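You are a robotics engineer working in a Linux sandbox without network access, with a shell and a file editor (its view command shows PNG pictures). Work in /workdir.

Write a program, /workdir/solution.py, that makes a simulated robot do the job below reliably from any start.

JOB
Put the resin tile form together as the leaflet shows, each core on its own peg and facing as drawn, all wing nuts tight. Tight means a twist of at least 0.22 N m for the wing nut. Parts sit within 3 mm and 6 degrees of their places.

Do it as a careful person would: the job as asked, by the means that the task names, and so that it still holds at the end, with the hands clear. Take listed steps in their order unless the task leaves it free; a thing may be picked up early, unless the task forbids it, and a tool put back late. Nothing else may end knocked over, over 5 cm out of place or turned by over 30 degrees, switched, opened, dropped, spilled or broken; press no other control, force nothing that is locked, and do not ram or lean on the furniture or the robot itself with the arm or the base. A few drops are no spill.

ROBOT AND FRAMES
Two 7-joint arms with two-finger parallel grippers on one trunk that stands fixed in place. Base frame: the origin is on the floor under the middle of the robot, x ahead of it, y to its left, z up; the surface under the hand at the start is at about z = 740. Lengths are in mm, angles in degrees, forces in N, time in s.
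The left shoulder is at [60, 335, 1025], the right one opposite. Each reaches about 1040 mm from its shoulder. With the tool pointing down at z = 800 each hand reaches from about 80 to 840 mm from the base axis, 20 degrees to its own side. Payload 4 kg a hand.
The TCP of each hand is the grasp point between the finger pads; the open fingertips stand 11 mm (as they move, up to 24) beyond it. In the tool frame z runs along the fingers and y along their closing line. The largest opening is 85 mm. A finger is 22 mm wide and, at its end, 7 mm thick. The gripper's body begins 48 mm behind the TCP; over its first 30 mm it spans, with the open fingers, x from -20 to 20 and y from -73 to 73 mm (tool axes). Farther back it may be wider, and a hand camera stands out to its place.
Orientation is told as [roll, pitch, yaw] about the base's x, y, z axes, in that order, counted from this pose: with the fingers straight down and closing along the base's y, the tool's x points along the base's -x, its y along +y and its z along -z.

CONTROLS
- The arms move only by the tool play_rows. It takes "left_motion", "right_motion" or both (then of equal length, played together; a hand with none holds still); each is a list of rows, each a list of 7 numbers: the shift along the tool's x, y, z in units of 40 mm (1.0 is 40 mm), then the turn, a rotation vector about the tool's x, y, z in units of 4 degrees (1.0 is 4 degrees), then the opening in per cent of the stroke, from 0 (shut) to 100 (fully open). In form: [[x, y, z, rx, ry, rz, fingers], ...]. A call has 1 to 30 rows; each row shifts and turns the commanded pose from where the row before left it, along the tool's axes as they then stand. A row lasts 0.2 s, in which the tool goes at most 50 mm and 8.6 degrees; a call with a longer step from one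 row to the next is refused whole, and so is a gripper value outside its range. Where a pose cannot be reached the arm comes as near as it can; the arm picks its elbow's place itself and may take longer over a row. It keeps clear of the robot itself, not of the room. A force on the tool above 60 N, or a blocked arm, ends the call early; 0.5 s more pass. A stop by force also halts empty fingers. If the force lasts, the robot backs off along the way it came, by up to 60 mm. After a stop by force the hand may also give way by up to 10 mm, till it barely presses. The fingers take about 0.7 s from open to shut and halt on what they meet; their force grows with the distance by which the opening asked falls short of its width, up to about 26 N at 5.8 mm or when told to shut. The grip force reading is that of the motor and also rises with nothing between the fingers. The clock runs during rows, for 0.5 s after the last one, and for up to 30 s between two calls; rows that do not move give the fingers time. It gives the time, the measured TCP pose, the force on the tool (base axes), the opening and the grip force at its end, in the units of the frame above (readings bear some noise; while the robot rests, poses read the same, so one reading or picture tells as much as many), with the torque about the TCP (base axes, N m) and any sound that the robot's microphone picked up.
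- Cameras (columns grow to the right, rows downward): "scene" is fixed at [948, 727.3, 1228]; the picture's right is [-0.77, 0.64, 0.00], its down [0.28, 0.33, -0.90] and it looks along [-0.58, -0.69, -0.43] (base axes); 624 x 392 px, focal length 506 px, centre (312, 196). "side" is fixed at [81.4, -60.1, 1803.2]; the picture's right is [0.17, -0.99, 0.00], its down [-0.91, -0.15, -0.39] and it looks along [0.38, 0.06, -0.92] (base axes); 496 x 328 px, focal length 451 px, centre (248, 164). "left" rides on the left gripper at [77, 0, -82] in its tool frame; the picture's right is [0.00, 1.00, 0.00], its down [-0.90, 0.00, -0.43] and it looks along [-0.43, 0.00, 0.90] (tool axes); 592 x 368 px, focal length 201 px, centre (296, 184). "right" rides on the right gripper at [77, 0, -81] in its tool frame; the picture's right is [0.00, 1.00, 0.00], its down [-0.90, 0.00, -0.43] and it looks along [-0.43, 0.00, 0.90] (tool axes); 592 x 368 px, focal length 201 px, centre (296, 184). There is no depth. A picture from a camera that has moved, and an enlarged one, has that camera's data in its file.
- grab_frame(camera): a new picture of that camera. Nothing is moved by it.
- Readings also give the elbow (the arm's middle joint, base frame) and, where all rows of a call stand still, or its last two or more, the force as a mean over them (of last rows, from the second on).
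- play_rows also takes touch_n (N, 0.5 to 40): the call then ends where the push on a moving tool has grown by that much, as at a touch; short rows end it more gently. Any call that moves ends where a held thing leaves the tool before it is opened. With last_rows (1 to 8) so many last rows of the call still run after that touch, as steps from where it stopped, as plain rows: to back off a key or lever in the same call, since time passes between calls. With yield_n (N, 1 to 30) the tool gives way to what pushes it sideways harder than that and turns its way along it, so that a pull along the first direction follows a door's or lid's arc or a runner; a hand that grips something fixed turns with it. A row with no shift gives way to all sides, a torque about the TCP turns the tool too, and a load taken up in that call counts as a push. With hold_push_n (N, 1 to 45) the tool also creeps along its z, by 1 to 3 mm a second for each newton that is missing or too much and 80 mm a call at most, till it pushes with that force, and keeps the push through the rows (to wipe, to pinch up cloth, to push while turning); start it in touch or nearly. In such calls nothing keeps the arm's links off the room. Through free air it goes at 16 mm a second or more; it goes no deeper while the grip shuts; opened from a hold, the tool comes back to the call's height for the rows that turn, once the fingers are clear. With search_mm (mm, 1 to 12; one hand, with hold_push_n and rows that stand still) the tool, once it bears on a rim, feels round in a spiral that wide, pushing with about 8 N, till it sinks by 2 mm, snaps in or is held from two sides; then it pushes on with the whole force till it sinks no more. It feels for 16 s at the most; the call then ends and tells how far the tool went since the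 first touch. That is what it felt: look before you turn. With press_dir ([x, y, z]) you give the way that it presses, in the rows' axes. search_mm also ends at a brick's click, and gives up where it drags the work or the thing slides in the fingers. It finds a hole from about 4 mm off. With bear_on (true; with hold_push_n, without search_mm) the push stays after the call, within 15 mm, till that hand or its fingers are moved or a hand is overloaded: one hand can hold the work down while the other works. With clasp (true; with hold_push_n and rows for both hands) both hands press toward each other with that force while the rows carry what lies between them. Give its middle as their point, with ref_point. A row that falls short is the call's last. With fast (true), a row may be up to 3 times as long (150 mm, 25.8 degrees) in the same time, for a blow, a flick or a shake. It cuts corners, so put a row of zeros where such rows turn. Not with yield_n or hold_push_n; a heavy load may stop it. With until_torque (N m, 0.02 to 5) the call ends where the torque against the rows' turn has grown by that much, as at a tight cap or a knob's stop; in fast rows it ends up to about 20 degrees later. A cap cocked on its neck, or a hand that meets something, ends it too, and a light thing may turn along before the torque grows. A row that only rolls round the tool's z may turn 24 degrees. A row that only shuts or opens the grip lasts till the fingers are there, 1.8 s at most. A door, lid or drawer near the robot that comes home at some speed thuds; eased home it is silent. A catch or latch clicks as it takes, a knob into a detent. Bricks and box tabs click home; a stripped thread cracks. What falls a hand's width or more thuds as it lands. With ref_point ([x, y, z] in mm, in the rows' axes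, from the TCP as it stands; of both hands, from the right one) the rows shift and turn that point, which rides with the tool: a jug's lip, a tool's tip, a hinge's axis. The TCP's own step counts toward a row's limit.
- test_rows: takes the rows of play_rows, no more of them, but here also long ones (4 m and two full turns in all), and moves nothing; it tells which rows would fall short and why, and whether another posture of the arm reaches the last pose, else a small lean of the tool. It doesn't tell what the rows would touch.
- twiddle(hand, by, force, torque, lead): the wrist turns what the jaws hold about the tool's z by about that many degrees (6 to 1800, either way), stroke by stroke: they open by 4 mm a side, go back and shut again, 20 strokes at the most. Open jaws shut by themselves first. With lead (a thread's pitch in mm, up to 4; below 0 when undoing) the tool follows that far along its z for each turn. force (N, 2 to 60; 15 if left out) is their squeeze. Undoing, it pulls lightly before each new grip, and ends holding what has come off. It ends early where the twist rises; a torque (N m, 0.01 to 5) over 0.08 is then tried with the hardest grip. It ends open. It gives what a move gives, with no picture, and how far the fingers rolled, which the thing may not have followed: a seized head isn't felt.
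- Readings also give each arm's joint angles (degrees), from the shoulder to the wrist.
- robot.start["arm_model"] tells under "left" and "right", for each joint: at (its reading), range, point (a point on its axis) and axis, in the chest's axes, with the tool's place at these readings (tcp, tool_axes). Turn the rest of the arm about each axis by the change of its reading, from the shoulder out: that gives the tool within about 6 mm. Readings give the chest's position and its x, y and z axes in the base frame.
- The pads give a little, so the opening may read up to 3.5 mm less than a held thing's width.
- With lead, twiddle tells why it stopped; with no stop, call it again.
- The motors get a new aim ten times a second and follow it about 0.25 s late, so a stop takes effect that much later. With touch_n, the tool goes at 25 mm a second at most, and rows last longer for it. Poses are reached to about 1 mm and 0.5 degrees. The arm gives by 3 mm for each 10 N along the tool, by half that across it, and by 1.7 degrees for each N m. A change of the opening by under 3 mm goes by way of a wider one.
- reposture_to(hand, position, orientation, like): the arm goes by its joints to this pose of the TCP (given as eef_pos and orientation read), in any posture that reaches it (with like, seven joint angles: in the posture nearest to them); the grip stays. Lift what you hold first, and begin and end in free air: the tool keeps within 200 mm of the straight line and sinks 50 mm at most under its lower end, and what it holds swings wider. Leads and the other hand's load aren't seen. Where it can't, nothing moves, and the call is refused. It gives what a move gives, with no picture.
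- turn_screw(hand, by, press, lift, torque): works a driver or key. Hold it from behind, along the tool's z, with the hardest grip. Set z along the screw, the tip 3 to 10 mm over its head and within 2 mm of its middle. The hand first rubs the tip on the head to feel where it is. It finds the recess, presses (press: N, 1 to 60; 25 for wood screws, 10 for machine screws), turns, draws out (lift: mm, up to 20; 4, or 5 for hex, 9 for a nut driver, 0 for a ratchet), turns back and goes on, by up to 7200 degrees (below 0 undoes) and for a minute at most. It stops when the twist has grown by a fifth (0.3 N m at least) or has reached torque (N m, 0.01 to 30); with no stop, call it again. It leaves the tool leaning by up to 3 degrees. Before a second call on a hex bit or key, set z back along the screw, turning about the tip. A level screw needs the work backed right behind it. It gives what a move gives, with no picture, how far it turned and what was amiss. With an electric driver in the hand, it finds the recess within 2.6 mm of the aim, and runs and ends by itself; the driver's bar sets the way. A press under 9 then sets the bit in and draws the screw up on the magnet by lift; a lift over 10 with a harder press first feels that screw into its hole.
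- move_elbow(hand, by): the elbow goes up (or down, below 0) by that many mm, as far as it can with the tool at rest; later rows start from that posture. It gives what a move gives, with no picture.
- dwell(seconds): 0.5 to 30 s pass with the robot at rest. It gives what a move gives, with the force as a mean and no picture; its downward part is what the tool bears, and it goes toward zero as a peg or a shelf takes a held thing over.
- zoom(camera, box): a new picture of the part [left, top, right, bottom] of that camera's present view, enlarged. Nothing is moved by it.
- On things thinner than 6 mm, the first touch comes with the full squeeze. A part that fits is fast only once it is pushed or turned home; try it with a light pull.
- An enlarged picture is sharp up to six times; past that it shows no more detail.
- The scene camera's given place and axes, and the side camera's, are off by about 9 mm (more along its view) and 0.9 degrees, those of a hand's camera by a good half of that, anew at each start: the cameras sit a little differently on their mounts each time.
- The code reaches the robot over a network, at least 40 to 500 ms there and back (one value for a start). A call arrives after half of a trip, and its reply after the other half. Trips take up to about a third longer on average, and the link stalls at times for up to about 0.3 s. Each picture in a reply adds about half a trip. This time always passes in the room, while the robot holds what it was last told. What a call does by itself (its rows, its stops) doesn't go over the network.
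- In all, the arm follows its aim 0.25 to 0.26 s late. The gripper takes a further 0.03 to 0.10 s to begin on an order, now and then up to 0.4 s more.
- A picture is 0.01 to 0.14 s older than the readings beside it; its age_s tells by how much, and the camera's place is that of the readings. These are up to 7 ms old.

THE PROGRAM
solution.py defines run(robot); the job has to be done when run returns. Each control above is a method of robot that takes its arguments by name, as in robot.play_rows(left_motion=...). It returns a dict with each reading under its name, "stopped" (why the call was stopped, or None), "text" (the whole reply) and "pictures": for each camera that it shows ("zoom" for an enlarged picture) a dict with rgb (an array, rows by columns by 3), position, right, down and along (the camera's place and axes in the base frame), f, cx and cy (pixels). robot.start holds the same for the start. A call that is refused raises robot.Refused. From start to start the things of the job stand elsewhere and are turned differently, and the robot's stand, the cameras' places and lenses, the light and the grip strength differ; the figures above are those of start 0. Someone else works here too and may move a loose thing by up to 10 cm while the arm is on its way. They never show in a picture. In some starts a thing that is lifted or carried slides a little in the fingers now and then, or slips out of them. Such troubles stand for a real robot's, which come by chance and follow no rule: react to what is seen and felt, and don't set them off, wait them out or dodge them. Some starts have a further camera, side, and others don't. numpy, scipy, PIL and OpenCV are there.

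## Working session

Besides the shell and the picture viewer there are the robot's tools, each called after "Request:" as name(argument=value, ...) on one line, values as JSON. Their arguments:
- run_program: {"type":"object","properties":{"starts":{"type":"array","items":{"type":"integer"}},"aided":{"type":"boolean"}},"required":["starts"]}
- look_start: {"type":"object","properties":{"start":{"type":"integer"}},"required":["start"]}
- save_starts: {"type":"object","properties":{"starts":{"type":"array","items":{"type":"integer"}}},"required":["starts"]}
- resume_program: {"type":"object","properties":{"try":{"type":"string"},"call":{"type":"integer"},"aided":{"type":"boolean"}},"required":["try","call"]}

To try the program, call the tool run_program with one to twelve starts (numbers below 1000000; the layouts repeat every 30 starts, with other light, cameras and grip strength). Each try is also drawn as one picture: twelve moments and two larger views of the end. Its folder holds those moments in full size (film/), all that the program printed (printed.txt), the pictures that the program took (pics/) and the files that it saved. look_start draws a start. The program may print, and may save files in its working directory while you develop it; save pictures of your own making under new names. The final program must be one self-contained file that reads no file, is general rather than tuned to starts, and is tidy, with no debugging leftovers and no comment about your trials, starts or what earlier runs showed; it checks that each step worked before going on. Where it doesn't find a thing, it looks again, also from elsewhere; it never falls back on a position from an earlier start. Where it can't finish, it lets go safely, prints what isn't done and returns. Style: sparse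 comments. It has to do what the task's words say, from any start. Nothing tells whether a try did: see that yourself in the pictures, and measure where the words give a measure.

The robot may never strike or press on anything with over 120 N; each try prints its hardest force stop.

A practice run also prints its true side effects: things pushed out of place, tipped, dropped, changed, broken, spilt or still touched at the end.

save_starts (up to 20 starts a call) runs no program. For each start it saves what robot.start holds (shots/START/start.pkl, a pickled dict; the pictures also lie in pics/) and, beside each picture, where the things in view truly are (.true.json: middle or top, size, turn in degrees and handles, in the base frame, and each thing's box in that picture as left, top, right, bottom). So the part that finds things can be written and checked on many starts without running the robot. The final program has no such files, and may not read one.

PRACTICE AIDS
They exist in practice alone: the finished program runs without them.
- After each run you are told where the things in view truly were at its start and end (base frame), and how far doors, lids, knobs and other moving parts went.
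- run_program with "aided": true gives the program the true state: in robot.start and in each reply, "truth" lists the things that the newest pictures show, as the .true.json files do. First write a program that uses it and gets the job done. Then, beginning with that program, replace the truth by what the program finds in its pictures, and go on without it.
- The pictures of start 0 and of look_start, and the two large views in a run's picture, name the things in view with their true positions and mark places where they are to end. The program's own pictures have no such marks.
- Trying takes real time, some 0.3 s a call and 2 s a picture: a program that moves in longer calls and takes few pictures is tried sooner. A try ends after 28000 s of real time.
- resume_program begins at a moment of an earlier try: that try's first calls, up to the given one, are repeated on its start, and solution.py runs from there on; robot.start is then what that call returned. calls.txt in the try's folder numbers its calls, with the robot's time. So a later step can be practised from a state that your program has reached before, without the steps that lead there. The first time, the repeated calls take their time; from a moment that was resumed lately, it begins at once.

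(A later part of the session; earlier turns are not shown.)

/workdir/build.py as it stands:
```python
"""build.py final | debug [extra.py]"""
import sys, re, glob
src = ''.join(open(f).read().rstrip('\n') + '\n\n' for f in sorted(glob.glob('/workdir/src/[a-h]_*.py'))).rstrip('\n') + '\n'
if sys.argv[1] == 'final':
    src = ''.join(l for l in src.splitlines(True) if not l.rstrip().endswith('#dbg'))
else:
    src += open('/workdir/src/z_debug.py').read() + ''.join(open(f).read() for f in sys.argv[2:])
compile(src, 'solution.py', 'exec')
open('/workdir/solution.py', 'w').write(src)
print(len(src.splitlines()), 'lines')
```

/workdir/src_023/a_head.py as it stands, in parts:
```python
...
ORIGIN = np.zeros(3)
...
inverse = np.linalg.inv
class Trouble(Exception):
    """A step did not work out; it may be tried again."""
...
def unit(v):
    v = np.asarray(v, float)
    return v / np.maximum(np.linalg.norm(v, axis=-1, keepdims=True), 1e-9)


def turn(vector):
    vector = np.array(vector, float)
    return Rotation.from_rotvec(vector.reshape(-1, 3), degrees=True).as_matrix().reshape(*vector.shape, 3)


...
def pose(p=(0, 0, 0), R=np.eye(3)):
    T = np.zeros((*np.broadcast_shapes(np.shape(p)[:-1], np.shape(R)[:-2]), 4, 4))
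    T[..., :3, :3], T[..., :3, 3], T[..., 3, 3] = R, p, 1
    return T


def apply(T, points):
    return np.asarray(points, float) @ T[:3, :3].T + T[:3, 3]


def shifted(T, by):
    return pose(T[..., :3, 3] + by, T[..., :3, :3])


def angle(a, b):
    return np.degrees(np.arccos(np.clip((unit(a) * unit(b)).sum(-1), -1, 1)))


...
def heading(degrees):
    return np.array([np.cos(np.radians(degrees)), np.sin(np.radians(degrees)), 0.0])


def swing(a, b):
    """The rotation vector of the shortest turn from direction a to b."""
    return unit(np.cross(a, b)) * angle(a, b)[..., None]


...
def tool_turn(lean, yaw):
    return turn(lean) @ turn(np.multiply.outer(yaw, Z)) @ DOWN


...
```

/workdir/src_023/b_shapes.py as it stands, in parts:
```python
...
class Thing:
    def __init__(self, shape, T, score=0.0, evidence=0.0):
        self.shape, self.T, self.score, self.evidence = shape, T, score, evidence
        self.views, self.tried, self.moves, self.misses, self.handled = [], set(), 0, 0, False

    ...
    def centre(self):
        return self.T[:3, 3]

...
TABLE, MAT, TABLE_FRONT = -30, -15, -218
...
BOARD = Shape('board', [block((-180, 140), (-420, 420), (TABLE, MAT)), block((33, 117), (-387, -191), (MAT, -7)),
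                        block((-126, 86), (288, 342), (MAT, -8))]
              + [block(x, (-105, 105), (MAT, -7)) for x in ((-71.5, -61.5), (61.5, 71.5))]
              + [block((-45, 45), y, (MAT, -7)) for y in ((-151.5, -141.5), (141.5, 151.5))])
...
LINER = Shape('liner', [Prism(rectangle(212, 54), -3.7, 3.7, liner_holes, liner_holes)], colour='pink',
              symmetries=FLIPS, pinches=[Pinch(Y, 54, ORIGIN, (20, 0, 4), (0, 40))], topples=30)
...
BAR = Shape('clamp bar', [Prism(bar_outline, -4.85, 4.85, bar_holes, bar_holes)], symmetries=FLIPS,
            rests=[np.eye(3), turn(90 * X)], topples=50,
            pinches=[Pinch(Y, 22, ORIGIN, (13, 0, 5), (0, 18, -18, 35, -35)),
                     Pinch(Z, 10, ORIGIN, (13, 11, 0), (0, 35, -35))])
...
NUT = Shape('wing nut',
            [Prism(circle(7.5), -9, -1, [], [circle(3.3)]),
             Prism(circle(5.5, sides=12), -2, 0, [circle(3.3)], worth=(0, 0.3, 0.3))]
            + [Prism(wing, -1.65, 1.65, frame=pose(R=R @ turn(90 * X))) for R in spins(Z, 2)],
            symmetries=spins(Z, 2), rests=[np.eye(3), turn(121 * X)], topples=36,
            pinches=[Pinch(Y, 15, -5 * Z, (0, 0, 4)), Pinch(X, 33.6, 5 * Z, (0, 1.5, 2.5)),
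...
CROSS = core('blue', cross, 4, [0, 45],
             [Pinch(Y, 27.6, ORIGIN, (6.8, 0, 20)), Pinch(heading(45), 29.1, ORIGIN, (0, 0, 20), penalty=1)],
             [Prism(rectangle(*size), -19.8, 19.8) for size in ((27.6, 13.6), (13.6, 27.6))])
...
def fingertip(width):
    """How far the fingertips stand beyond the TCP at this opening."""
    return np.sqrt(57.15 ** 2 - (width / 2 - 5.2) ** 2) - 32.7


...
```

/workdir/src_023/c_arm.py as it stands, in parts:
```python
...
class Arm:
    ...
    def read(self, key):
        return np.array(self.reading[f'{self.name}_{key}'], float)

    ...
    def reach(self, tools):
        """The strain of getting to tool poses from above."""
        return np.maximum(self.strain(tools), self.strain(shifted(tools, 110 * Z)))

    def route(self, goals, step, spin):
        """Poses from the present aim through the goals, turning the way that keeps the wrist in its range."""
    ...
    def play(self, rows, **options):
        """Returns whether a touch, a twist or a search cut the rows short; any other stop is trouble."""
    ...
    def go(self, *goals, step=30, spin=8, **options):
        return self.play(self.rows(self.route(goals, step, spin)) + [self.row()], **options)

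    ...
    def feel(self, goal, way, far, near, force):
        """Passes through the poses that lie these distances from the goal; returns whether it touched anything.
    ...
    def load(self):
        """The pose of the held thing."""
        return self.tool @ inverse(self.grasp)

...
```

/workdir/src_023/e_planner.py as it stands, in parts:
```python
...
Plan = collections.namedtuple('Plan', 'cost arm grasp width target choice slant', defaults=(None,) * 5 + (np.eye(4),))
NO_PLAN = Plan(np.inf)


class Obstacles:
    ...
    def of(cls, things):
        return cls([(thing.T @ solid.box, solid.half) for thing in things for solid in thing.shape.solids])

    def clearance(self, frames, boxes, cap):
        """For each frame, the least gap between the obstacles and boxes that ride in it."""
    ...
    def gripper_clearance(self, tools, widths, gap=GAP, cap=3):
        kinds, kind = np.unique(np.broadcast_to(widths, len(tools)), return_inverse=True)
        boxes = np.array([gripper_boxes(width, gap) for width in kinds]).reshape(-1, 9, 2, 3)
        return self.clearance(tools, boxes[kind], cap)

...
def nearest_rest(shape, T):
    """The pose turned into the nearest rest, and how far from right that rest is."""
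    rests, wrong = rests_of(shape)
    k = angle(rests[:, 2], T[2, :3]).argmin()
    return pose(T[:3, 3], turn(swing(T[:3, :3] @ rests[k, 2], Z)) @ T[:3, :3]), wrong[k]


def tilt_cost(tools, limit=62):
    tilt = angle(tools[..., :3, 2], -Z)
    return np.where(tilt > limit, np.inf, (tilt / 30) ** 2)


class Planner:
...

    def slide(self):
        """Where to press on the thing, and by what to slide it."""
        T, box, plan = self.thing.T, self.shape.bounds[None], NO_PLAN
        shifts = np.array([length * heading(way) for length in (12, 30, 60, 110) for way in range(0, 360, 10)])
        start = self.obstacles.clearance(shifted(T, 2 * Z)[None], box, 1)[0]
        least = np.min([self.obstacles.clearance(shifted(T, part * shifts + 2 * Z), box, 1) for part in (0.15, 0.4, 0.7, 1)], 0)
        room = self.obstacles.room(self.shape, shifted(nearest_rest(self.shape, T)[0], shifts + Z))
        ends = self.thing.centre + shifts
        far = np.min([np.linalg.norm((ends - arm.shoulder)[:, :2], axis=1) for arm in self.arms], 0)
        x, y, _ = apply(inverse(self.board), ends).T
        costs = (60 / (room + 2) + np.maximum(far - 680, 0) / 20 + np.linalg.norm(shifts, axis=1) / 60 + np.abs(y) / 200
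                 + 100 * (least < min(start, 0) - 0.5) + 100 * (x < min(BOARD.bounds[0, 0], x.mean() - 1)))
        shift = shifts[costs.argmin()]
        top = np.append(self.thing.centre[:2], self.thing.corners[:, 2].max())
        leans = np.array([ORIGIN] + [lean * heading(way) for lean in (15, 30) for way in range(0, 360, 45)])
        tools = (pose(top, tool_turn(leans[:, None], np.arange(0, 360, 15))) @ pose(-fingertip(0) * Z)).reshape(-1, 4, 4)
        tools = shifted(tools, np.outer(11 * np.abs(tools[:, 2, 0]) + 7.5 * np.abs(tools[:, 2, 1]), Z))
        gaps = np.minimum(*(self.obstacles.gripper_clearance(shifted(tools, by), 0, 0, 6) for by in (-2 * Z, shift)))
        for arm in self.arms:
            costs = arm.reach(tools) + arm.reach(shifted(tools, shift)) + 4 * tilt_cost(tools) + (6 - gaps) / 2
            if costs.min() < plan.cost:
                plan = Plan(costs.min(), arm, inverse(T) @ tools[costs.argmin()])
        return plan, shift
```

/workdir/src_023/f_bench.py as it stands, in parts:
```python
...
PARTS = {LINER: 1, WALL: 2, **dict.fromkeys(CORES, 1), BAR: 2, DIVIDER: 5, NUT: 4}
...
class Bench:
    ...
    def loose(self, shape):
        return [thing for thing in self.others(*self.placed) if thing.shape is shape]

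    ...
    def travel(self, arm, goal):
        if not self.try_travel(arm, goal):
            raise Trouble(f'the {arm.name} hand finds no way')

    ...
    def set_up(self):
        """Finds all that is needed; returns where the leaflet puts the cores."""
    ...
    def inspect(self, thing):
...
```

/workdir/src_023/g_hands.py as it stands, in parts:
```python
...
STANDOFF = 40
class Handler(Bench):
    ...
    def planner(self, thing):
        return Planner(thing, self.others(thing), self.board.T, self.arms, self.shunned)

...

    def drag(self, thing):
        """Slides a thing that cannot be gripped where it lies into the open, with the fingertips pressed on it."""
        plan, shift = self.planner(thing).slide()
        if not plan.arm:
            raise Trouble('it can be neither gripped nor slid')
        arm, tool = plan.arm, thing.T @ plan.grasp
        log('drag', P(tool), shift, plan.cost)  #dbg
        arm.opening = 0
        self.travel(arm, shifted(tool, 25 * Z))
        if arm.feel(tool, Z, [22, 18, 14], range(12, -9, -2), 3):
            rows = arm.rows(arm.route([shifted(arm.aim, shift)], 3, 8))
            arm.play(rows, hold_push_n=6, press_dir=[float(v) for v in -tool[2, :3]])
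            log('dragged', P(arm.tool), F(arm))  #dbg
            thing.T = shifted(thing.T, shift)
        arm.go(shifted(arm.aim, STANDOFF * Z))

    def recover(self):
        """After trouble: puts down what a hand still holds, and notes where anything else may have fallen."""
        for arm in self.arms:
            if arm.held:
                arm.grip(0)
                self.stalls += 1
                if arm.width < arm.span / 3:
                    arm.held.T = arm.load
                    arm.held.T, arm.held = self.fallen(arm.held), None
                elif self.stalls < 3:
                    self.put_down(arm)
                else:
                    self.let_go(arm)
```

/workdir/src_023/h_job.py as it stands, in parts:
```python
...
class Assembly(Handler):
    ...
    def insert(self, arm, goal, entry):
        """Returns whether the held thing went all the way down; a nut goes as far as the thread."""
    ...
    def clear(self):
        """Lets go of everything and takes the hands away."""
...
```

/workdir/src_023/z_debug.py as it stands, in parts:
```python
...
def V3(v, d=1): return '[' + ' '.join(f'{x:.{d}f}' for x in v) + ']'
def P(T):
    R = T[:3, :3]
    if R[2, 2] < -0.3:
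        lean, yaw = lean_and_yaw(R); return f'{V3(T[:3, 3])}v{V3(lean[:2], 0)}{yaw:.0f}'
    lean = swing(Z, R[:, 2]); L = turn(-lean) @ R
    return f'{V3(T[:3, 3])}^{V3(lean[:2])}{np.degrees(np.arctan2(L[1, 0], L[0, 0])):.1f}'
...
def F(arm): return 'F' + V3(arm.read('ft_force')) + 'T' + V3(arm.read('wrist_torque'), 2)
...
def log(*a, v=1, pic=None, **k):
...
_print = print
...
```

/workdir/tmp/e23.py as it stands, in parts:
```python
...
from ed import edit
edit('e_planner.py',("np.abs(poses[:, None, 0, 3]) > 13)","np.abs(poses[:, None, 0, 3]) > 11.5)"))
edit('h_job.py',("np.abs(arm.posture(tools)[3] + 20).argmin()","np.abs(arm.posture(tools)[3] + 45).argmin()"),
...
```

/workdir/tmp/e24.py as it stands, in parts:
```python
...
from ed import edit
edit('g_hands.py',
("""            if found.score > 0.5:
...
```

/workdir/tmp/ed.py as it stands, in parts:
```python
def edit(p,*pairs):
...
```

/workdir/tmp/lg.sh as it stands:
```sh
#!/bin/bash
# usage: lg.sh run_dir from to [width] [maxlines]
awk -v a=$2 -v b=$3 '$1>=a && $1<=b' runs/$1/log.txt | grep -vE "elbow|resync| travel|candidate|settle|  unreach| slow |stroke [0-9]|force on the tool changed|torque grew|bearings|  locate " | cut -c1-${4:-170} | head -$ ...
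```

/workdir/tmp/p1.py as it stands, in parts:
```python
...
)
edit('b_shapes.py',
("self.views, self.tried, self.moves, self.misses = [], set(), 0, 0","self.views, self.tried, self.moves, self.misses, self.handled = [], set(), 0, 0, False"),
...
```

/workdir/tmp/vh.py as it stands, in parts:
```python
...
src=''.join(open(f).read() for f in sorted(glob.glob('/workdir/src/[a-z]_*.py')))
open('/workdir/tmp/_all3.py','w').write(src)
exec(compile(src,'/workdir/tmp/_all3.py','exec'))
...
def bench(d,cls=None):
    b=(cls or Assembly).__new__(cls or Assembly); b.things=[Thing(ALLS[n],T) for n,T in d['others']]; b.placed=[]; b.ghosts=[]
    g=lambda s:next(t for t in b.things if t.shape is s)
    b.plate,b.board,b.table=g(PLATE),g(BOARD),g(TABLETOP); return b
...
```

```bash
cd /workdir; tmp/lg.sh 023_start146 355 430 150 14; grep -E "found divider" runs/023_start146/log.txt | cut -c1-100; echo;  tmp/lg.sh 023_start118 721 1400 150 200 | grep -E "plan|gripped|in hand|stop call|put down|=====|meeting |lowered" | cut -c1-135 | head -60
```

```text
360 form [-0.2 -0.7 -0.0]^[0.0 0.0]0.4 0.86 #17
360  part [36.9 0.8 17.0]^[0.0 -0.0]89.9 0.91
360  part [-35.5 0.3 17.0]^[0.0 -0.0]-89.8 0.92
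360 ===== divider [0.00 100.00 21.00] 0
366 NOT located divider 14 0.09 #18
375 located divider [708.0 -137.1 756.3]^[3.1 -5.0]-89.8 0.41 moved (207.79 21.33) true[-71.0 -117.9 11.7]y-90t0 #19
391 NOT located divider 14 0.24 #20
391 PRINT divider: a divider is not where it was; trying again
391 ===== divider [0.00 100.00 21.00] 1
399 located divider [637.4 -253.8 768.2]^[-0.0 -0.0]179.9 0.97 moved (3.15 7.98) true[-0.4 -1.2 -0.2]y-90t0 #21
399 plan right 1.09 0 grasp [-0.0 0.0 25.4]v[0 -0]0 6 tool [637.4 -253.8 793.6]v[-0 -0]180
409 last look 0.98 (0.06 0.00) true[-0.4 -1.3 -0.2]y-90t0 #22
415 gripped 6.00 6 [1.1 0.3 -0.2]^[-0.2 0.0]-0.0 F[-0.8 -1.4 -0.1]T[0.00 -0.04 0.01]
427 in hand 6.00 0.82 [-0.6 0.8 -0.4][0.0 -0.1 -0.2] | slid 0.88 [1.7 0.9 -4.7][-0.1 -31.2 -0.4] true[-0.6 1.0 -0.8]y-89t0  #23
136 found divider [636.6 -296.5 766.9]^[-3.9 0.8]0.0 0.71 134.62
136 found divider [636.0 -381.2 777.7]^[6.6 -5.6]-0.1 0.55 162.93
136 found divider [637.4 -254.5 771.3]^[-8.0 0.4]180.0 0.65 82.13
136 found divider [637.6 -337.7 769.5]^[5.0 12.1]2.9 0.54 103.98
136 found divider [626.0 51.7 784.4]^[20.1 7.5]-91.7 0.51 64.18
679 found divider [636.9 -423.1 770.1]^[-6.0 0.2]0.1 0.63 153.78

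721 ===== red core [0.00 75.00 28.00] 0
741 plan right 25.12 None grasp [-14.8 25.6 0.0]^[77.9 45.0]30.0 40.00 tool [731.3 -330.5 778.6]v[-0 0]-84
763 gripped 40.20 40.00 [-0.8 0.0 -0.0]^[-0.2 0.0]-0.1 F[0.2 0.3 0.9]T[-0.04 0.00 0.02]
777 in hand 40.20 0.91 [-0.8 0.6 -0.5][0.0 0.0 -0.1] | slid 0.91 [-0.8 0.6 -0.5][0.0 -0.2 -0.1] true[1.7 -0.2 1.3]y151t90  #45
777 put down [-105.0 180.0 -5.7]^[-77.9 45.0]120.0 [456.1 130.3 793.3]v[0 -0]-30 21.66
782   stop call 385 stopped in row 8 (right hand): the held thing left the tool; the commanded pose is now the measured one
782 ===== red core [0.00 75.00 28.00] 1
791 plan left 19.45 0 grasp [-6.5 11.3 32.6]v[-26 -15]-60 27.10 tool [473.9 158.6 777.1]v[-52 30]60
820 gripped 27.30 27.10 [1.4 -0.8 3.9]^[0.0 0.2]-0.0 F[0.3 1.2 2.8]T[0.00 0.06 -0.03]
830   stop call 407 stopped in row 23 (left hand): the held thing left the tool; the commanded pose is now the measured one
830 ===== red core [0.00 75.00 28.00] 2
881 plan left 23.24 None grasp [22.0 3.9 0.0]^[15.6 -88.6]100.0 40.00 tool [457.5 -13.7 786.1]v[7 -8]41
899 gripped 39.90 40.00 [0.2 -0.2 -0.2]^[-0.0 -0.5]-0.2 F[0.5 0.1 -0.2]T[-0.02 -0.04 0.00]
909 in hand 39.90 0.14 [0.0 0.1 0.0][-0.0 -0.0 0.0] | slid 0.89 [2.0 1.0 8.0][-0.0 -0.3 0.1] true[2.7 1.7 5.2]y179t90 TAKEN[2.0 1.0 8.0
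909 put down [-105.0 180.0 -5.7]^[-77.9 45.0]-120.0 [459.9 129.9 794.6]v[5 9]150 26.77
919 lowered True at [-0.1 -0.2 0.2]^[-0.0 0.0]-0.3 F[0.8 -0.6 1.0]T[-0.02 -0.01 -0.04]
922 ===== red core [0.00 75.00 28.00] 3
930 plan left 19.44 1 grasp [13.0 0.0 32.6]v[0 30]180 27.10 tool [473.5 160.7 777.1]v[-51 32]57
951 gripped 27.10 27.10 [0.0 0.1 1.3]^[0.2 0.1]0.1 F[-0.3 0.0 0.6]T[-0.04 0.05 -0.02]
960 in hand 27.10 0.88 [0.7 0.6 1.4][0.1 -0.2 -0.1] | slid 0.89 [0.5 0.6 1.6][0.2 -0.5 -0.1] true[4.5 1.0 -1.1]y-91t1  #56
972 lowered True at [0.7 -0.6 10.9]^[0.0 -0.2]0.2 F[0.2 1.1 1.1]T[0.02 0.02 0.05]
985 in hand 27.10 0.72 [-0.4 0.1 0.4][-0.1 -0.3 -0.2] | slid 0.74 [-0.9 0.2 1.0][-0.1 -0.5 -0.4] true[2.0 -0.2 -0.9]y154t1  #57
998 lowered True at [-0.2 0.5 10.9]^[-0.0 -0.1]0.2 F[0.5 -0.6 0.3]T[-0.02 -0.01 0.00]
1006 in hand 27.10 0.75 [-0.1 0.0 0.3][-0.1 -0.1 -0.2] | slid 0.76 [-0.4 0.1 0.7][-0.2 -0.1 -0.4] true[1.9 -0.7 -0.9]y153t0  #58
1015 lowered True at [-0.1 -0.4 9.8]^[-0.0 0.0]0.0 F[1.3 -0.7 0.7]T[-0.07 -0.04 0.02]
1028 in hand 27.10 0.79 [-0.1 -0.0 0.0][-0.1 -0.2 -0.2] | slid 0.80 [0.0 -0.1 -0.1][-0.2 -0.7 -0.3] true[3.0 1.2 -1.8]y33t1  #59
1036 lowered True at [0.3 -0.0 10.8]^[-0.1 0.3]-0.0 F[-0.6 0.4 0.7]T[-0.04 0.00 0.01]
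1063 in hand 24.70 0.22 [-0.2 0.1 -0.2][-0.1 -0.0 0.0] | slid 0.66 [-2.3 -2.7 -0.6][-2.4 16.1 -9.5] true[2.9 -5.0 -6.3]y-71t16 TAKEN[-1
1069 lowered True at [-3.6 -1.5 25.1]^[-0.8 0.8]-0.0 F[-0.4 0.8 1.5]T[-0.02 -0.04 0.00]
1098   stop call 514 stopped in row 1 (left hand): the held thing left the tool; the commanded pose is now the measured one
1098 ===== red core [0.00 75.00 28.00] 4
1146 plan left 17.88 None grasp [-7.6 13.1 25.0]v[-35 -20]-60 27.10 tool [529.8 168.9 779.2]v[-25 43]31
1169 gripped 27.10 27.10 [0.1 -0.3 0.4]^[-0.2 0.0]-0.3 F[0.5 -0.5 1.6]T[0.01 0.02 0.01]
1178 in hand 27.10 0.83 [0.3 0.8 0.5][0.1 -0.3 0.0] | slid 0.84 [0.3 0.8 0.6][0.2 -1.1 0.0] true[0.2 2.8 0.2]y120t1  #66
1178 put down [-105.0 180.0 5.3]^[-0.0 -0.0]120.0 [449.7 117.5 800.4]v[34 -20]60 3.40
1188 lowered False at [0.5 -0.4 -0.3]^[-0.3 -0.1]-0.0 F[0.8 -0.7 1.1]T[-0.03 -0.02 -0.02]
1192 ===== red core [0.00 75.00 28.00] 5
1200 plan left 1.81 0 grasp [-1.5 2.5 34.1]v[0 -0]30 23.50 tool [455.5 129.2 809.1]v[-0 -0]149
1213 gripped 23.70 23.50 [0.3 0.1 -0.8]^[0.2 -0.4]-0.4 F[-0.4 0.4 2.5]T[0.00 -0.02 -0.01]
1220 in hand 23.70 0.78 [1.1 1.4 0.5][-0.2 0.6 0.1] | slid 0.79 [0.9 1.4 0.8][-0.3 0.9 0.1] true[-0.9 1.6 -0.2]y150t1  #69
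1228 lowered True at [0.1 -0.2 10.3]^[0.1 -0.3]0.0 F[0.3 0.6 0.2]T[0.02 -0.02 -0.02]
1240   stop call 581 stopped in row 3 (left hand): it sank and bears again, or is held from two sides; the commanded pose is now the me
1247 in hand 23.70 0.80 [-1.3 -0.3 0.2][0.0 -1.9 0.0] | slid 0.87 [-0.9 -0.2 -0.3][-0.0 -3.7 0.0] true[-2.2 -1.9 -1.1]y30t4  #70
1256 lowered True at [-1.5 -0.9 9.1]^[-0.0 0.0]-0.0 F[-1.1 0.1 0.8]T[-0.05 0.02 0.00]
1272 in hand 23.70 0.85 [0.0 -0.0 0.0][-0.0 -0.8 -0.0] | slid 0.87 [0.3 -0.0 -0.5][-0.0 -1.4 -0.0] true[-1.7 0.5 -1.7]y150t2  #71
1280 lowered True at [-0.2 -0.2 9.8]^[-0.1 -0.0]-0.2 F[-0.3 0.6 1.0]T[0.04 0.01 -0.01]
1299 in hand 23.70 0.57 [0.6 0.0 -0.3][-0.1 0.9 -0.0] | slid 0.82 [1.8 0.0 -0.8][-0.0 4.9 -0.0] true[0.4 -0.3 -1.3]y150t4 TAKEN[1.9 0.0
1308 in hand 23.70 0.87 [-0.2 0.0 0.2][0.0 -0.0 -0.0] | slid 0.87 [-0.4 0.0 0.5][0.0 0.1 -0.0] true[-1.2 -1.9 -1.0]y60t0  #73
1308 put down [-105.0 180.0 5.3]^[-0.0 -0.0]60.0 [454.5 130.5 810.2]v[3 -0]90 1.67
1318 lowered False at [-0.1 -0.1 -0.9]^[-0.2 -0.2]-0.2 F[-0.5 0.1 0.7]T[-0.01 -0.03 0.02]
1333 ===== red core [0.00 75.00 28.00] 6
1341 plan left 1.81 0 grasp [-1.4 -2.5 34.1]v[0 0]150 23.50 tool [458.4 129.2 809.1]v[0 0]-149
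1355 gripped 23.70 23.50 [0.3 -0.3 0.7]^[0.0 -0.3]0.1 F[-0.2 0.4 -0.5]T[0.00 0.02 -0.02]
1362   stop call 632 stopped in row 17 (left hand): the held thing left the tool; the commanded pose is now the measured one
1362 ===== red core [0.00 75.00 28.00] 7
1380 plan left 1.81 0 grasp [-1.5 2.5 34.1]v[0 -0]-150 23.50 tool [445.7 107.8 809.1]v[-0 -0]-134
1394 gripped 23.60 23.50 [-0.3 0.3 -0.6]^[0.0 -0.0]-0.3 F[-0.1 -1.1 0.0]T[0.00 -0.01 -0.02]
```

```bash
cd /workdir; cat > tmp/e31.py <<'E'
import sys
sys.path.insert(0,'/workdir/tmp'); from ed import edit
edit('e_planner.py', (("    def slide(self):", None), '''    def ways_out(self):
        """Shifts that would bring the thing into the open, each with its cost; the best first."""
        T, box = self.thing.T, self.shape.bounds[None]
        shifts = np.array([length * heading(way) for length in (12, 30, 60, 110) for way in range(0, 360, 10)])
        start = self.obstacles.clearance(shifted(T, 2 * Z)[None], box, 1)[0]
        least = np.min([self.obstacles.clearance(shifted(T, part * shifts + 2 * Z), box, 1)
                        for part in (0.15, 0.4, 0.7, 1)], 0)
        room = self.obstacles.room(self.shape, shifted(nearest_rest(self.shape, T)[0], shifts + Z))
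        ends = self.thing.centre + shifts
        far = np.min([np.linalg.norm((ends - arm.shoulder)[:, :2], axis=1) for arm in self.arms], 0)
        x, y, _ = apply(inverse(self.board), ends).T
        costs = (60 / (room + 2) + np.maximum(far - 680, 0) / 20 + np.linalg.norm(shifts, axis=1) / 60 + np.abs(y) / 200
                 + 100 * (least < min(start, 0) - 0.5) + 100 * (x < min(BOARD.bounds[0, 0], x.mean() - 1)))
        return [(shifts[k], costs[k]) for k in np.argsort(costs)]

    def footholds(self, way):
        """Places for the shut fingertips, on the thing's top or behind it; whether they push it, and a cost."""
        corners, own = self.thing.corners, Obstacles.of([self.thing])
        low, top = corners[:, 2].min(), corners[:, 2].max()
        yield corners[corners[:, 2] > top - 1.5].mean(0), False, 6
        column = np.array([[(-11, -11, 0), (11, 11, 60)]])
        for floor in self.board[2, 3] + np.array([TABLE, MAT, -7, 0]):
            if low - 4 < floor < top - 3:
                points = np.append(self.thing.centre[:2], floor) - np.outer(np.arange(self.shape.radius + 20), way)
                gaps = own.clearance(pose(points, turn(swing(X, way))), column, 4)
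                yield points[(gaps > 3).argmax()], True, 6 / (top - floor)

    def slide(self):
        """How to slide the thing into the open; what has been tried on it before costs more."""
        slide = Slide(np.inf)
        leans = np.array([ORIGIN] + [lean * heading(way) for lean in (15, 30) for way in range(0, 360, 45)])
        for shift, cost in self.ways_out():
            if cost >= slide.cost:
                break
            yaws = np.degrees(np.arctan2(shift[1], shift[0])) + np.arange(0, 360, 90)
            turns = tool_turn(leans[:, None], yaws).reshape(-1, 3, 3)
            for point, pushes, extra in self.footholds(unit(shift)):
                extra += sum(3 + 3 * (angle(old.shift, shift) < 40) for old in self.thing.slides if old.pushes == pushes)
                tools = pose(point, turns) @ pose(-fingertip(0) * Z)
                tools = shifted(tools, np.outer(11 * np.abs(tools[:, 2, 0]) + 7.5 * np.abs(tools[:, 2, 1]), Z))
                gaps = np.min([self.obstacles.gripper_clearance(shifted(tools, part * shift + 3 * Z), 0, 0, 2)
                               for part in (0, 0.3, 0.6, 1)], 0)
                for arm in self.arms:
                    costs = (cost + extra + arm.reach(tools) + arm.reach(shifted(tools, shift)) + 4 * tilt_cost(tools)
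                             + np.where(gaps < 0.5, np.inf, 2 - gaps))
                    if costs.min() < slide.cost:
                        slide = Slide(costs.min(), arm, tools[costs.argmin()], shift, pushes)
        return slide
'''),
("NO_PLAN = Plan(np.inf)\n", "NO_PLAN = Plan(np.inf)\nSlide = collections.namedtuple('Slide', 'cost arm tool shift pushes', defaults=(None,) * 4)\n"))
edit('b_shapes.py', ("self.views, self.tried, self.moves, self.misses, self.handled = [], set(), 0, 0, False",
 "self.views, self.slides, self.tried, self.moves, self.misses, self.handled = [], [], set(), 0, 0, False"))
edit('g_hands.py', (("    def drag(self, thing):", "    def recover(self):"), '''    def drag(self, thing):
        """Slides a thing that cannot be gripped where it lies into the open, with the shut fingertips."""
        slide = self.planner(thing).slide()
        arm, tool = slide.arm, slide.tool
        if not arm:
            raise Trouble('it can be neither gripped nor slid')
        log('drag', P(tool), slide.shift, slide.pushes, slide.cost)  #dbg
        thing.slides.append(slide)
        arm.opening = 0
        self.travel(arm, shifted(tool, 25 * Z))
        arm.feel(tool, Z, [22, 18, 14], range(12, -5, -2), 3)
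        log('foothold', P(inverse(tool) @ arm.tool), F(arm))  #dbg
        rows = arm.rows(arm.route([shifted(arm.aim, slide.shift)], 3, 8))
        arm.play(rows, hold_push_n=3 if slide.pushes else 6, press_dir=[float(v) for v in -tool[2, :3]])
        log('dragged', P(arm.tool), F(arm))  #dbg
        thing.T = shifted(thing.T, slide.shift)
        arm.go(shifted(arm.aim, STANDOFF * Z))

'''))
E
python tmp/e31.py; python build.py debug; cat tmp/vh.py | head -40
cat > tmp/dbg9.py <<'E'
exec(open('/workdir/tmp/vh.py').read())
for run,lay,n in (('023_start118',28,103),('023_start130',10,86),('023_start149',29,16),('023_start124',4,85),('022_start102',12,42)):
    d=pickle.load(open(f'/workdir/runs/{run}/d{n:03d}.pkl','rb'))
    b=bench(d)
    robot=types.SimpleNamespace(start=pickle.load(open(f'/workdir/shots/{lay}/start.pkl','rb')))
    b.arms=[Arm(robot,'left'),Arm(robot,'right')]; b.shunned=[]
    for a in b.arms: a.limit=a.side*b.board.centre[1]+650
    sh=[s for s in PARTS if s.name==d['things'][0][0]][0]
    t=Thing(sh,d['things'][0][1]); b.things.append(t)
    _print(run,sh.name,P(t.T),P(inverse(b.board.T)@t.T))
    for k in range(4):
        t0=time.time(); s=b.planner(t).slide()
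        if not s.arm: _print('  none'); break
        _print(' ',s.arm.name,round(s.cost,2),s.pushes,V3(s.shift),P(s.tool),round(time.time()-t0,1))
        t.slides.append(s)
E
python tmp/dbg9.py
```

```text
2179 lines
"""offline vision harness on saved debug pickles"""
import sys,os,pickle,types,time,glob
os.chdir('/tmp')
src=''.join(open(f).read() for f in sorted(glob.glob('/workdir/src/[a-z]_*.py')))
open('/workdir/tmp/_all3.py','w').write(src)
exec(compile(src,'/workdir/tmp/_all3.py','exec'))
ALLS={s.name:s for s in [*PARTS,PLATE,BOARD,LEAFLET,TABLETOP]}
def unpack(d):
    out=[]
    for v in d['views']:
        arm=types.SimpleNamespace(mount=v['mount'],mount_error=v['error'],width=2*(v['w']-14.3),name=v['arm'])
        C=v['tool']@v['mount']
        out.append(View(dict(rgb=cv2.imdecode(v['jpg'],1),f=v['f'],cx=v['middle'][0]+.5,cy=v['middle'][1]+.5,position=C[:3,3],right=C[:3,0],down=C[:3,1],along=C[:3,2]),arm))
    return out
def bench(d,cls=None):
    b=(cls or Assembly).__new__(cls or Assembly); b.things=[Thing(ALLS[n],T) for n,T in d['others']]; b.placed=[]; b.ghosts=[]
    g=lambda s:next(t for t in b.things if t.shape is s)
    b.plate,b.board,b.table=g(PLATE),g(BOARD),g(TABLETOP); return b
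def off(t,truth):
    ts=[x for x in truth if NAMES.get(x['name']) is t.shape]
    return min([np.linalg.norm(x['centre']-t.centre) for x in ts],default=999)
def show(views,things,others=(),out='/workdir/tmp/v.jpg',sc=.7,cols=2):
    ims=[cv2.resize(overlay(v,things,others),None,fx=sc,fy=sc) for v in views]
    while len(ims)%cols: ims.append(ims[0]*0)
    cv2.imwrite(out,np.vstack([np.hstack(ims[i:i+cols]) for i in range(0,len(ims),cols)])[...,::-1])
023_start118 clamp bar [620.0 382.6 751.2]v[-45 0]180 [58.9 431.6 -18.7]v[-45 0]180
  left 5.48 True [38.6 46.0 0.0] [595.0 352.8 779.1]v[0 -0]50 4.8
  left 8.48 True [-38.6 46.0 0.0] [645.1 352.8 779.1]v[0 -0]130 8.6
  left 10.66 False [38.6 46.0 0.0] [620.0 378.9 786.0]v[0 -0]50 10.2
  left 11.5 True [0.0 30.0 0.0] [620.0 356.6 779.1]v[0 -0]90 9.9
023_start130 wing nut [594.8 -121.1 761.7]v[17 -57]-74 [83.4 -171.7 -8.7]v[17 -57]-74
  right 3.05 True [59.1 10.4 0.0] [568.2 -125.8 779.6]v[0 -0]100 1.6
  right 6.11 True [20.5 56.4 0.0] [584.2 -150.2 787.6]v[0 -0]160 4.9
  right 8.47 False [20.5 56.4 0.0] [590.8 -122.3 796.5]v[0 -0]160 3.5
  right 11.65 False [56.4 20.5 0.0] [590.8 -122.3 796.5]v[0 -0]110 4.6
023_start149 liner [505.5 95.8 759.2]^[0.0 -0.0]87.8 [-106.0 -4.9 -11.0]^[-0.0 -0.0]87.8
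  left 6.34 True [-10.4 59.1 0.0] [527.1 -26.4 779.4]v[0 -0]-170 3.3
  left 8.3 False [-59.1 10.4 0.0] [505.5 95.8 787.1]v[0 -0]170 3.5
  left 11.95 True [-5.2 -29.5 0.0] [526.9 216.9 779.4]v[0 -0]170 3.1
  left 12.08 False [-38.6 46.0 0.0] [505.5 95.8 787.1]v[0 -0]130 3.1
023_start124 clamp bar [668.4 335.3 744.4]^[0.0 0.0]94.8 [155.5 335.2 -24.9]^[-0.0 -0.0]94.8
  left 9.85 False [56.4 -20.5 0.0] [668.4 335.3 773.5]v[0 -0]70 5.0
  left 12.16 True [0.0 110.0 0.0] [668.4 270.3 763.5]v[0 -0]180 4.6
  left 13.1 False [52.0 30.0 0.0] [668.4 335.3 773.5]v[0 -0]120 4.7
  left 18.16 True [0.0 110.0 0.0] [668.4 270.3 763.5]v[0 -0]180 3.9
022_start102 divider [574.2 31.3 779.5]v[-66 1]-0 [12.6 30.8 9.6]v[-66 1]-0
  left 36.29 False [-0.0 -12.0 0.0] [574.4 41.9 811.6]v[0 -0]180 3.9
  left 39.33 False [-11.3 -4.1 0.0] [574.4 41.9 811.6]v[0 -0]-160 3.1
  left 42.37 False [-11.3 4.1 0.0] [574.4 41.9 811.6]v[0 -0]160 3.2
  left 45.41 False [-4.1 11.3 0.0] [574.4 41.9 811.6]v[0 -0]-160 4.6
```

```bash
cd /workdir; cat > tmp/x_push.py <<'E'

def MAIN(robot):
    A = Assembly(robot)
    cores = A.set_up()
    def tilt(t): return angle(t.shape.symmetries[:, 2], t.T[2, :3]).min()
    nowhere = pose([5000, 0, 0])[None]
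    hard = [t for t in A.loose(BAR) if tilt(t) > 20 or not A.planner(t).plan(nowhere).arm]
    for t in hard:
        for attempt in range(6):
            log('===== free', t.shape.name, attempt)
            try:
                A.recover(); A.inspect(t)
                plan = A.planner(t).plan(nowhere)
                if plan.arm: log('FREED', plan.cost, attempt); break
                A.drag(t)
            except Trouble as e:
                log('TROUBLE', e)
                if t not in A.things: break
    if not any(t.slides for t in hard):
        for shape in (NUT, LINER, CROSS):
            t = A.loose(shape)[0]
            log('===== forced', shape.name)
            try:
                A.inspect(t); A.drag(t); A.inspect(t)
            except Trouble as e: log('TROUBLE', e)
    A.clear()
E
python build.py debug tmp/x_push.py
```

```text
2205 lines
```

Request:
run_program(starts=[28,118,58,4,10,29], aided=true)

```text
start 28: the program ran to its end; ended at 315 s after 158 calls; force stops 0; side effects: none; picture: runs/024_start28/film.png
truly, at the start (base frame, mm): floor liner middle [542.0, 265.0, 766.0], turned 0.0 degrees; grooved wall middle [542.0, 145.0, 772.0], turned 0.0 degrees; clamp bar middle [428.0, 425.0, 745.0], turned -143.0 degrees; grooved wall middle [542.0, 197.0, 772.0], turned 0.0 degrees; clamp bar middle [621.0, 381.0, 751.0], turned 89.0 degrees; divider middle [637.0, -255.0, 768.0], turned -90.0 degrees; divider middle [637.0, -297.0, 768.0], turned -90.0 degrees; divider middle [637.0, -339.0, 768.0], turned -90.0 degrees; divider middle [637.0, -381.0, 768.0], turned -90.0 degrees; divider middle [637.0, -423.0, 768.0], turned -90.0 degrees; red triangle core middle [731.0, -328.0, 748.0], turned 96.0 degrees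; green round core middle [361.0, -340.0, 760.0], turned -100.0 degrees; yellow diamond core middle [468.0, -171.0, 775.0], turned -114.0 degrees; blue cross core middle [423.0, -515.0, 755.0], turned -169.0 degrees; wing nut middle [392.0, -168.0, 764.0], turned -77.0 degrees; wing nut middle [654.0, -457.0, 764.0], turned -168.0 degrees
truly, at the end (base frame, mm): floor liner middle [542.0, 265.0, 766.0], turned 0.0 degrees; grooved wall middle [542.0, 145.0, 772.0], turned 0.0 degrees; clamp bar middle [428.0, 425.0, 745.0], turned -143.0 degrees; grooved wall middle [542.0, 197.0, 772.0], turned 0.0 degrees; clamp bar middle [649.0, 447.0, 745.0], turned 87.0 degrees; divider middle [637.0, -255.0, 768.0], turned -90.0 degrees; divider middle [637.0, -297.0, 768.0], turned -90.0 degrees; divider middle [637.0, -339.0, 768.0], turned -90.0 degrees; divider middle [637.0, -381.0, 768.0], turned -90.0 degrees; divider middle [637.0, -423.0, 768.0], turned -90.0 degrees; red triangle core middle [731.0, -328.0, 748.0], turned 96.0 degrees; green round core middle [361.0, -340.0, 760.0], turned -100.0 degrees; yellow diamond core middle [468.0, -171.0, 775.0], turned -114.0 degrees; blue cross core middle [423.0, -515.0, 755.0], turned -169.0 degrees; wing nut middle [392.0, -168.0, 764.0], turned -77.0 degrees; wing nut middle [654.0, -457.0, 764.0], turned -168.0 degrees

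start 118: the program ran to its end; ended at 284 s after 133 calls; force stops 0; side effects: none; picture: runs/024_start118/film.png
truly, at the start (base frame, mm): floor liner middle [542.0, 265.0, 766.0], turned 0.0 degrees; grooved wall middle [542.0, 145.0, 772.0], turned 0.0 degrees; clamp bar middle [428.0, 425.0, 745.0], turned -143.0 degrees; grooved wall middle [542.0, 197.0, 772.0], turned 0.0 degrees; clamp bar middle [621.0, 381.0, 751.0], turned 89.0 degrees; divider middle [637.0, -255.0, 768.0], turned -90.0 degrees; divider middle [637.0, -297.0, 768.0], turned -90.0 degrees; divider middle [637.0, -339.0, 768.0], turned -90.0 degrees; divider middle [637.0, -381.0, 768.0], turned -90.0 degrees; divider middle [637.0, -423.0, 768.0], turned -90.0 degrees; red triangle core middle [731.0, -328.0, 748.0], turned 96.0 degrees; green round core middle [361.0, -340.0, 760.0], turned -100.0 degrees; yellow diamond core middle [468.0, -171.0, 775.0], turned -114.0 degrees; blue cross core middle [423.0, -515.0, 755.0], turned -169.0 degrees; wing nut middle [392.0, -168.0, 764.0], turned -77.0 degrees; wing nut middle [654.0, -457.0, 764.0], turned -168.0 degrees
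truly, at the end (base frame, mm): floor liner middle [542.0, 265.0, 766.0], turned 0.0 degrees; grooved wall middle [542.0, 145.0, 772.0], turned 0.0 degrees; clamp bar middle [428.0, 425.0, 745.0], turned -143.0 degrees; grooved wall middle [542.0, 197.0, 772.0], turned 0.0 degrees; clamp bar middle [621.0, 407.0, 745.0], turned 90.0 degrees; divider middle [637.0, -255.0, 768.0], turned -90.0 degrees; divider middle [637.0, -297.0, 768.0], turned -90.0 degrees; divider middle [637.0, -339.0, 768.0], turned -90.0 degrees; divider middle [637.0, -381.0, 768.0], turned -90.0 degrees; divider middle [637.0, -423.0, 768.0], turned -90.0 degrees; red triangle core middle [731.0, -328.0, 748.0], turned 96.0 degrees; green round core middle [361.0, -340.0, 760.0], turned -100.0 degrees; yellow diamond core middle [468.0, -171.0, 775.0], turned -114.0 degrees; blue cross core middle [423.0, -515.0, 755.0], turned -169.0 degrees; wing nut middle [392.0, -168.0, 764.0], turned -77.0 degrees; wing nut middle [654.0, -457.0, 764.0], turned -168.0 degrees

start 58: the program ran to its end; ended at 267 s after 144 calls; force stops 0; side effects: none; picture: runs/024_start58/film.png
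truly, at the start (base frame, mm): floor liner middle [542.0, 265.0, 766.0], turned 0.0 degrees; grooved wall middle [542.0, 145.0, 772.0], turned 0.0 degrees; clamp bar middle [428.0, 425.0, 745.0], turned -143.0 degrees; grooved wall middle [542.0, 197.0, 772.0], turned 0.0 degrees; clamp bar middle [621.0, 381.0, 751.0], turned 89.0 degrees; divider middle [637.0, -255.0, 768.0], turned -90.0 degrees; divider middle [637.0, -297.0, 768.0], turned -90.0 degrees; divider middle [637.0, -339.0, 768.0], turned -90.0 degrees; divider middle [637.0, -381.0, 768.0], turned -90.0 degrees; divider middle [637.0, -423.0, 768.0], turned -90.0 degrees; red triangle core middle [731.0, -328.0, 748.0], turned 96.0 degrees; green round core middle [361.0, -340.0, 760.0], turned -100.0 degrees; yellow diamond core middle [468.0, -171.0, 775.0], turned -114.0 degrees; blue cross core middle [423.0, -515.0, 755.0], turned -169.0 degrees; wing nut middle [392.0, -168.0, 764.0], turned -77.0 degrees; wing nut middle [654.0, -457.0, 764.0], turned -168.0 degrees
truly, at the end (base frame, mm): floor liner middle [542.0, 265.0, 766.0], turned 0.0 degrees; grooved wall middle [542.0, 145.0, 772.0], turned 0.0 degrees; clamp bar middle [428.0, 425.0, 745.0], turned -143.0 degrees; grooved wall middle [542.0, 197.0, 772.0], turned 0.0 degrees; clamp bar middle [583.0, 431.0, 745.0], turned 89.0 degrees; divider middle [637.0, -255.0, 768.0], turned -90.0 degrees; divider middle [637.0, -297.0, 768.0], turned -90.0 degrees; divider middle [637.0, -339.0, 768.0], turned -90.0 degrees; divider middle [637.0, -381.0, 768.0], turned -90.0 degrees; divider middle [637.0, -423.0, 768.0], turned -90.0 degrees; red triangle core middle [731.0, -328.0, 748.0], turned 96.0 degrees; green round core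 middle [361.0, -340.0, 760.0], turned -100.0 degrees; yellow diamond core middle [468.0, -171.0, 775.0], turned -114.0 degrees; blue cross core middle [423.0, -515.0, 755.0], turned -169.0 degrees; wing nut middle [392.0, -168.0, 764.0], turned -77.0 degrees; wing nut middle [654.0, -457.0, 764.0], turned -168.0 degrees

start 4: the program ran to its end; ended at 225 s after 125 calls; force stops 0; side effects: none; picture: runs/024_start4/film.png
truly, at the start (base frame, mm): floor liner middle [492.0, 315.0, 766.0], turned 0.0 degrees; grooved wall middle [492.0, 195.0, 772.0], turned 0.0 degrees; clamp bar middle [478.0, 455.0, 754.0], turned -14.0 degrees; grooved wall middle [492.0, 247.0, 772.0], turned 0.0 degrees; clamp bar middle [668.0, 335.0, 745.0], turned 5.0 degrees; divider middle [587.0, -205.0, 768.0], turned -90.0 degrees; divider middle [587.0, -247.0, 768.0], turned -90.0 degrees; divider middle [587.0, -289.0, 768.0], turned -90.0 degrees; divider middle [587.0, -331.0, 768.0], turned -90.0 degrees; divider middle [587.0, -373.0, 768.0], turned -90.0 degrees; red triangle core middle [600.0, -131.0, 775.0], turned 165.0 degrees; green round core middle [681.0, -460.0, 753.0], turned -179.0 degrees; yellow diamond core middle [315.0, -385.0, 760.0], turned 58.0 degrees; blue cross core middle [355.0, -479.0, 760.0], turned -174.0 degrees; wing nut middle [471.0, -271.0, 764.0], turned 155.0 degrees; wing nut middle [602.0, -53.0, 764.0], turned 126.0 degrees
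truly, at the end (base frame, mm): floor liner middle [492.0, 315.0, 766.0], turned 0.0 degrees; grooved wall middle [492.0, 195.0, 772.0], turned 0.0 degrees; clamp bar middle [478.0, 455.0, 754.0], turned -14.0 degrees; grooved wall middle [492.0, 247.0, 772.0], turned 0.0 degrees; clamp bar middle [723.0, 315.0, 745.0], turned 2.0 degrees; divider middle [587.0, -205.0, 768.0], turned -90.0 degrees; divider middle [587.0, -247.0, 768.0], turned -90.0 degrees; divider middle [587.0, -289.0, 768.0], turned -90.0 degrees; divider middle [587.0, -331.0, 768.0], turned -90.0 degrees; divider middle [587.0, -373.0, 768.0], turned -90.0 degrees; red triangle core middle [600.0, -131.0, 775.0], turned 165.0 degrees; green round core middle [681.0, -460.0, 753.0], turned -179.0 degrees; yellow diamond core middle [315.0, -385.0, 760.0], turned 58.0 degrees; blue cross core middle [355.0, -479.0, 760.0], turned -174.0 degrees; wing nut middle [471.0, -271.0, 764.0], turned 155.0 degrees; wing nut middle [602.0, -53.0, 764.0], turned 126.0 degrees

start 10: the program ran to its end; ended at 321 s after 175 calls; force stops 0; side effects: none; picture: runs/024_start10/film.png
truly, at the start (base frame, mm): floor liner middle [492.0, 365.0, 766.0], turned 0.0 degrees; grooved wall middle [338.0, -7.0, 772.0], turned -77.0 degrees; clamp bar middle [511.0, 489.0, 756.0], turned -146.0 degrees; grooved wall middle [664.0, 123.0, 757.0], turned -92.0 degrees; clamp bar middle [678.0, 360.0, 755.0], turned -70.0 degrees; divider middle [587.0, -155.0, 768.0], turned -90.0 degrees; divider middle [587.0, -197.0, 768.0], turned -90.0 degrees; divider middle [587.0, -239.0, 768.0], turned -90.0 degrees; divider middle [587.0, -281.0, 768.0], turned -90.0 degrees; divider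 middle [587.0, -323.0, 768.0], turned -90.0 degrees; red triangle core middle [449.0, -352.0, 775.0], turned 9.0 degrees; green round core middle [519.0, -400.0, 760.0], turned 144.0 degrees; yellow diamond core middle [356.0, -233.0, 775.0], turned 33.0 degrees; blue cross core middle [694.0, -250.0, 754.0], turned 179.0 degrees; wing nut middle [677.0, -91.0, 746.0], turned 80.0 degrees; wing nut middle [339.0, -278.0, 764.0], turned -163.0 degrees
truly, at the end (base frame, mm): floor liner middle [486.0, 348.0, 766.0], turned -3.0 degrees; grooved wall middle [338.0, -7.0, 772.0], turned -77.0 degrees; clamp bar middle [511.0, 489.0, 756.0], turned -146.0 degrees; grooved wall middle [664.0, 123.0, 757.0], turned -92.0 degrees; clamp bar middle [678.0, 360.0, 755.0], turned -70.0 degrees; divider middle [587.0, -155.0, 768.0], turned -90.0 degrees; divider middle [587.0, -197.0, 768.0], turned -90.0 degrees; divider middle [587.0, -239.0, 768.0], turned -90.0 degrees; divider middle [587.0, -281.0, 768.0], turned -90.0 degrees; divider middle [587.0, -323.0, 768.0], turned -90.0 degrees; red triangle core middle [449.0, -352.0, 775.0], turned 9.0 degrees; green round core middle [519.0, -400.0, 760.0], turned 144.0 degrees; yellow diamond core middle [356.0, -233.0, 775.0], turned 33.0 degrees; blue cross core middle [716.0, -235.0, 754.0], turned 10.0 degrees; wing nut middle [677.0, -91.0, 746.0], turned 80.0 degrees; wing nut middle [339.0, -278.0, 764.0], turned -163.0 degrees

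start 29: the program ran to its end; ended at 311 s after 180 calls; force stops 0; side effects: none; picture: runs/024_start29/film.png
truly, at the start (base frame, mm): floor liner middle [592.0, 415.0, 766.0], turned 0.0 degrees; grooved wall middle [593.0, 336.0, 772.0], turned 14.0 degrees; clamp bar middle [522.0, 488.0, 760.0], turned -90.0 degrees; grooved wall middle [532.0, 565.0, 757.0], turned 166.0 degrees; clamp bar middle [764.0, 417.0, 755.0], turned -160.0 degrees; divider middle [687.0, -105.0, 768.0], turned -90.0 degrees; divider middle [687.0, -147.0, 768.0], turned -90.0 degrees; divider middle [687.0, -189.0, 768.0], turned -90.0 degrees; divider middle [687.0, -231.0, 768.0], turned -90.0 degrees; divider middle [687.0, -273.0, 768.0], turned -90.0 degrees; red triangle core middle [436.0, -67.0, 775.0], turned 152.0 degrees; green round core middle [712.0, -368.0, 760.0], turned -163.0 degrees; yellow diamond core middle [575.0, -123.0, 775.0], turned 7.0 degrees; blue cross core middle [551.0, -370.0, 760.0], turned -55.0 degrees; wing nut middle [604.0, -224.0, 764.0], turned -44.0 degrees; wing nut middle [734.0, 73.0, 764.0], turned -54.0 degrees
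truly, at the end (base frame, mm): floor liner middle [585.0, 436.0, 766.0], turned 5.0 degrees; grooved wall middle [593.0, 336.0, 772.0], turned 14.0 degrees; clamp bar middle [522.0, 488.0, 760.0], turned -90.0 degrees; grooved wall middle [532.0, 565.0, 757.0], turned 166.0 degrees; clamp bar middle [764.0, 417.0, 755.0], turned -160.0 degrees; divider middle [687.0, -105.0, 768.0], turned -90.0 degrees; divider middle [687.0, -147.0, 768.0], turned -90.0 degrees; divider middle [687.0, -189.0, 768.0], turned -90.0 degrees; divider middle [687.0, -231.0, 768.0], turned -90.0 degrees; divider middle [687.0, -273.0, 768.0], turned -90.0 degrees; red triangle core middle [436.0, -67.0, 775.0], turned 152.0 degrees; green round core middle [712.0, -368.0, 760.0], turned -163.0 degrees; yellow diamond core middle [575.0, -123.0, 775.0], turned 7.0 degrees; blue cross core middle [548.0, -377.0, 760.0], turned -56.0 degrees; wing nut middle [551.0, -224.0, 764.0], turned -54.0 degrees; wing nut middle [734.0, 73.0, 764.0], turned -54.0 degrees
```

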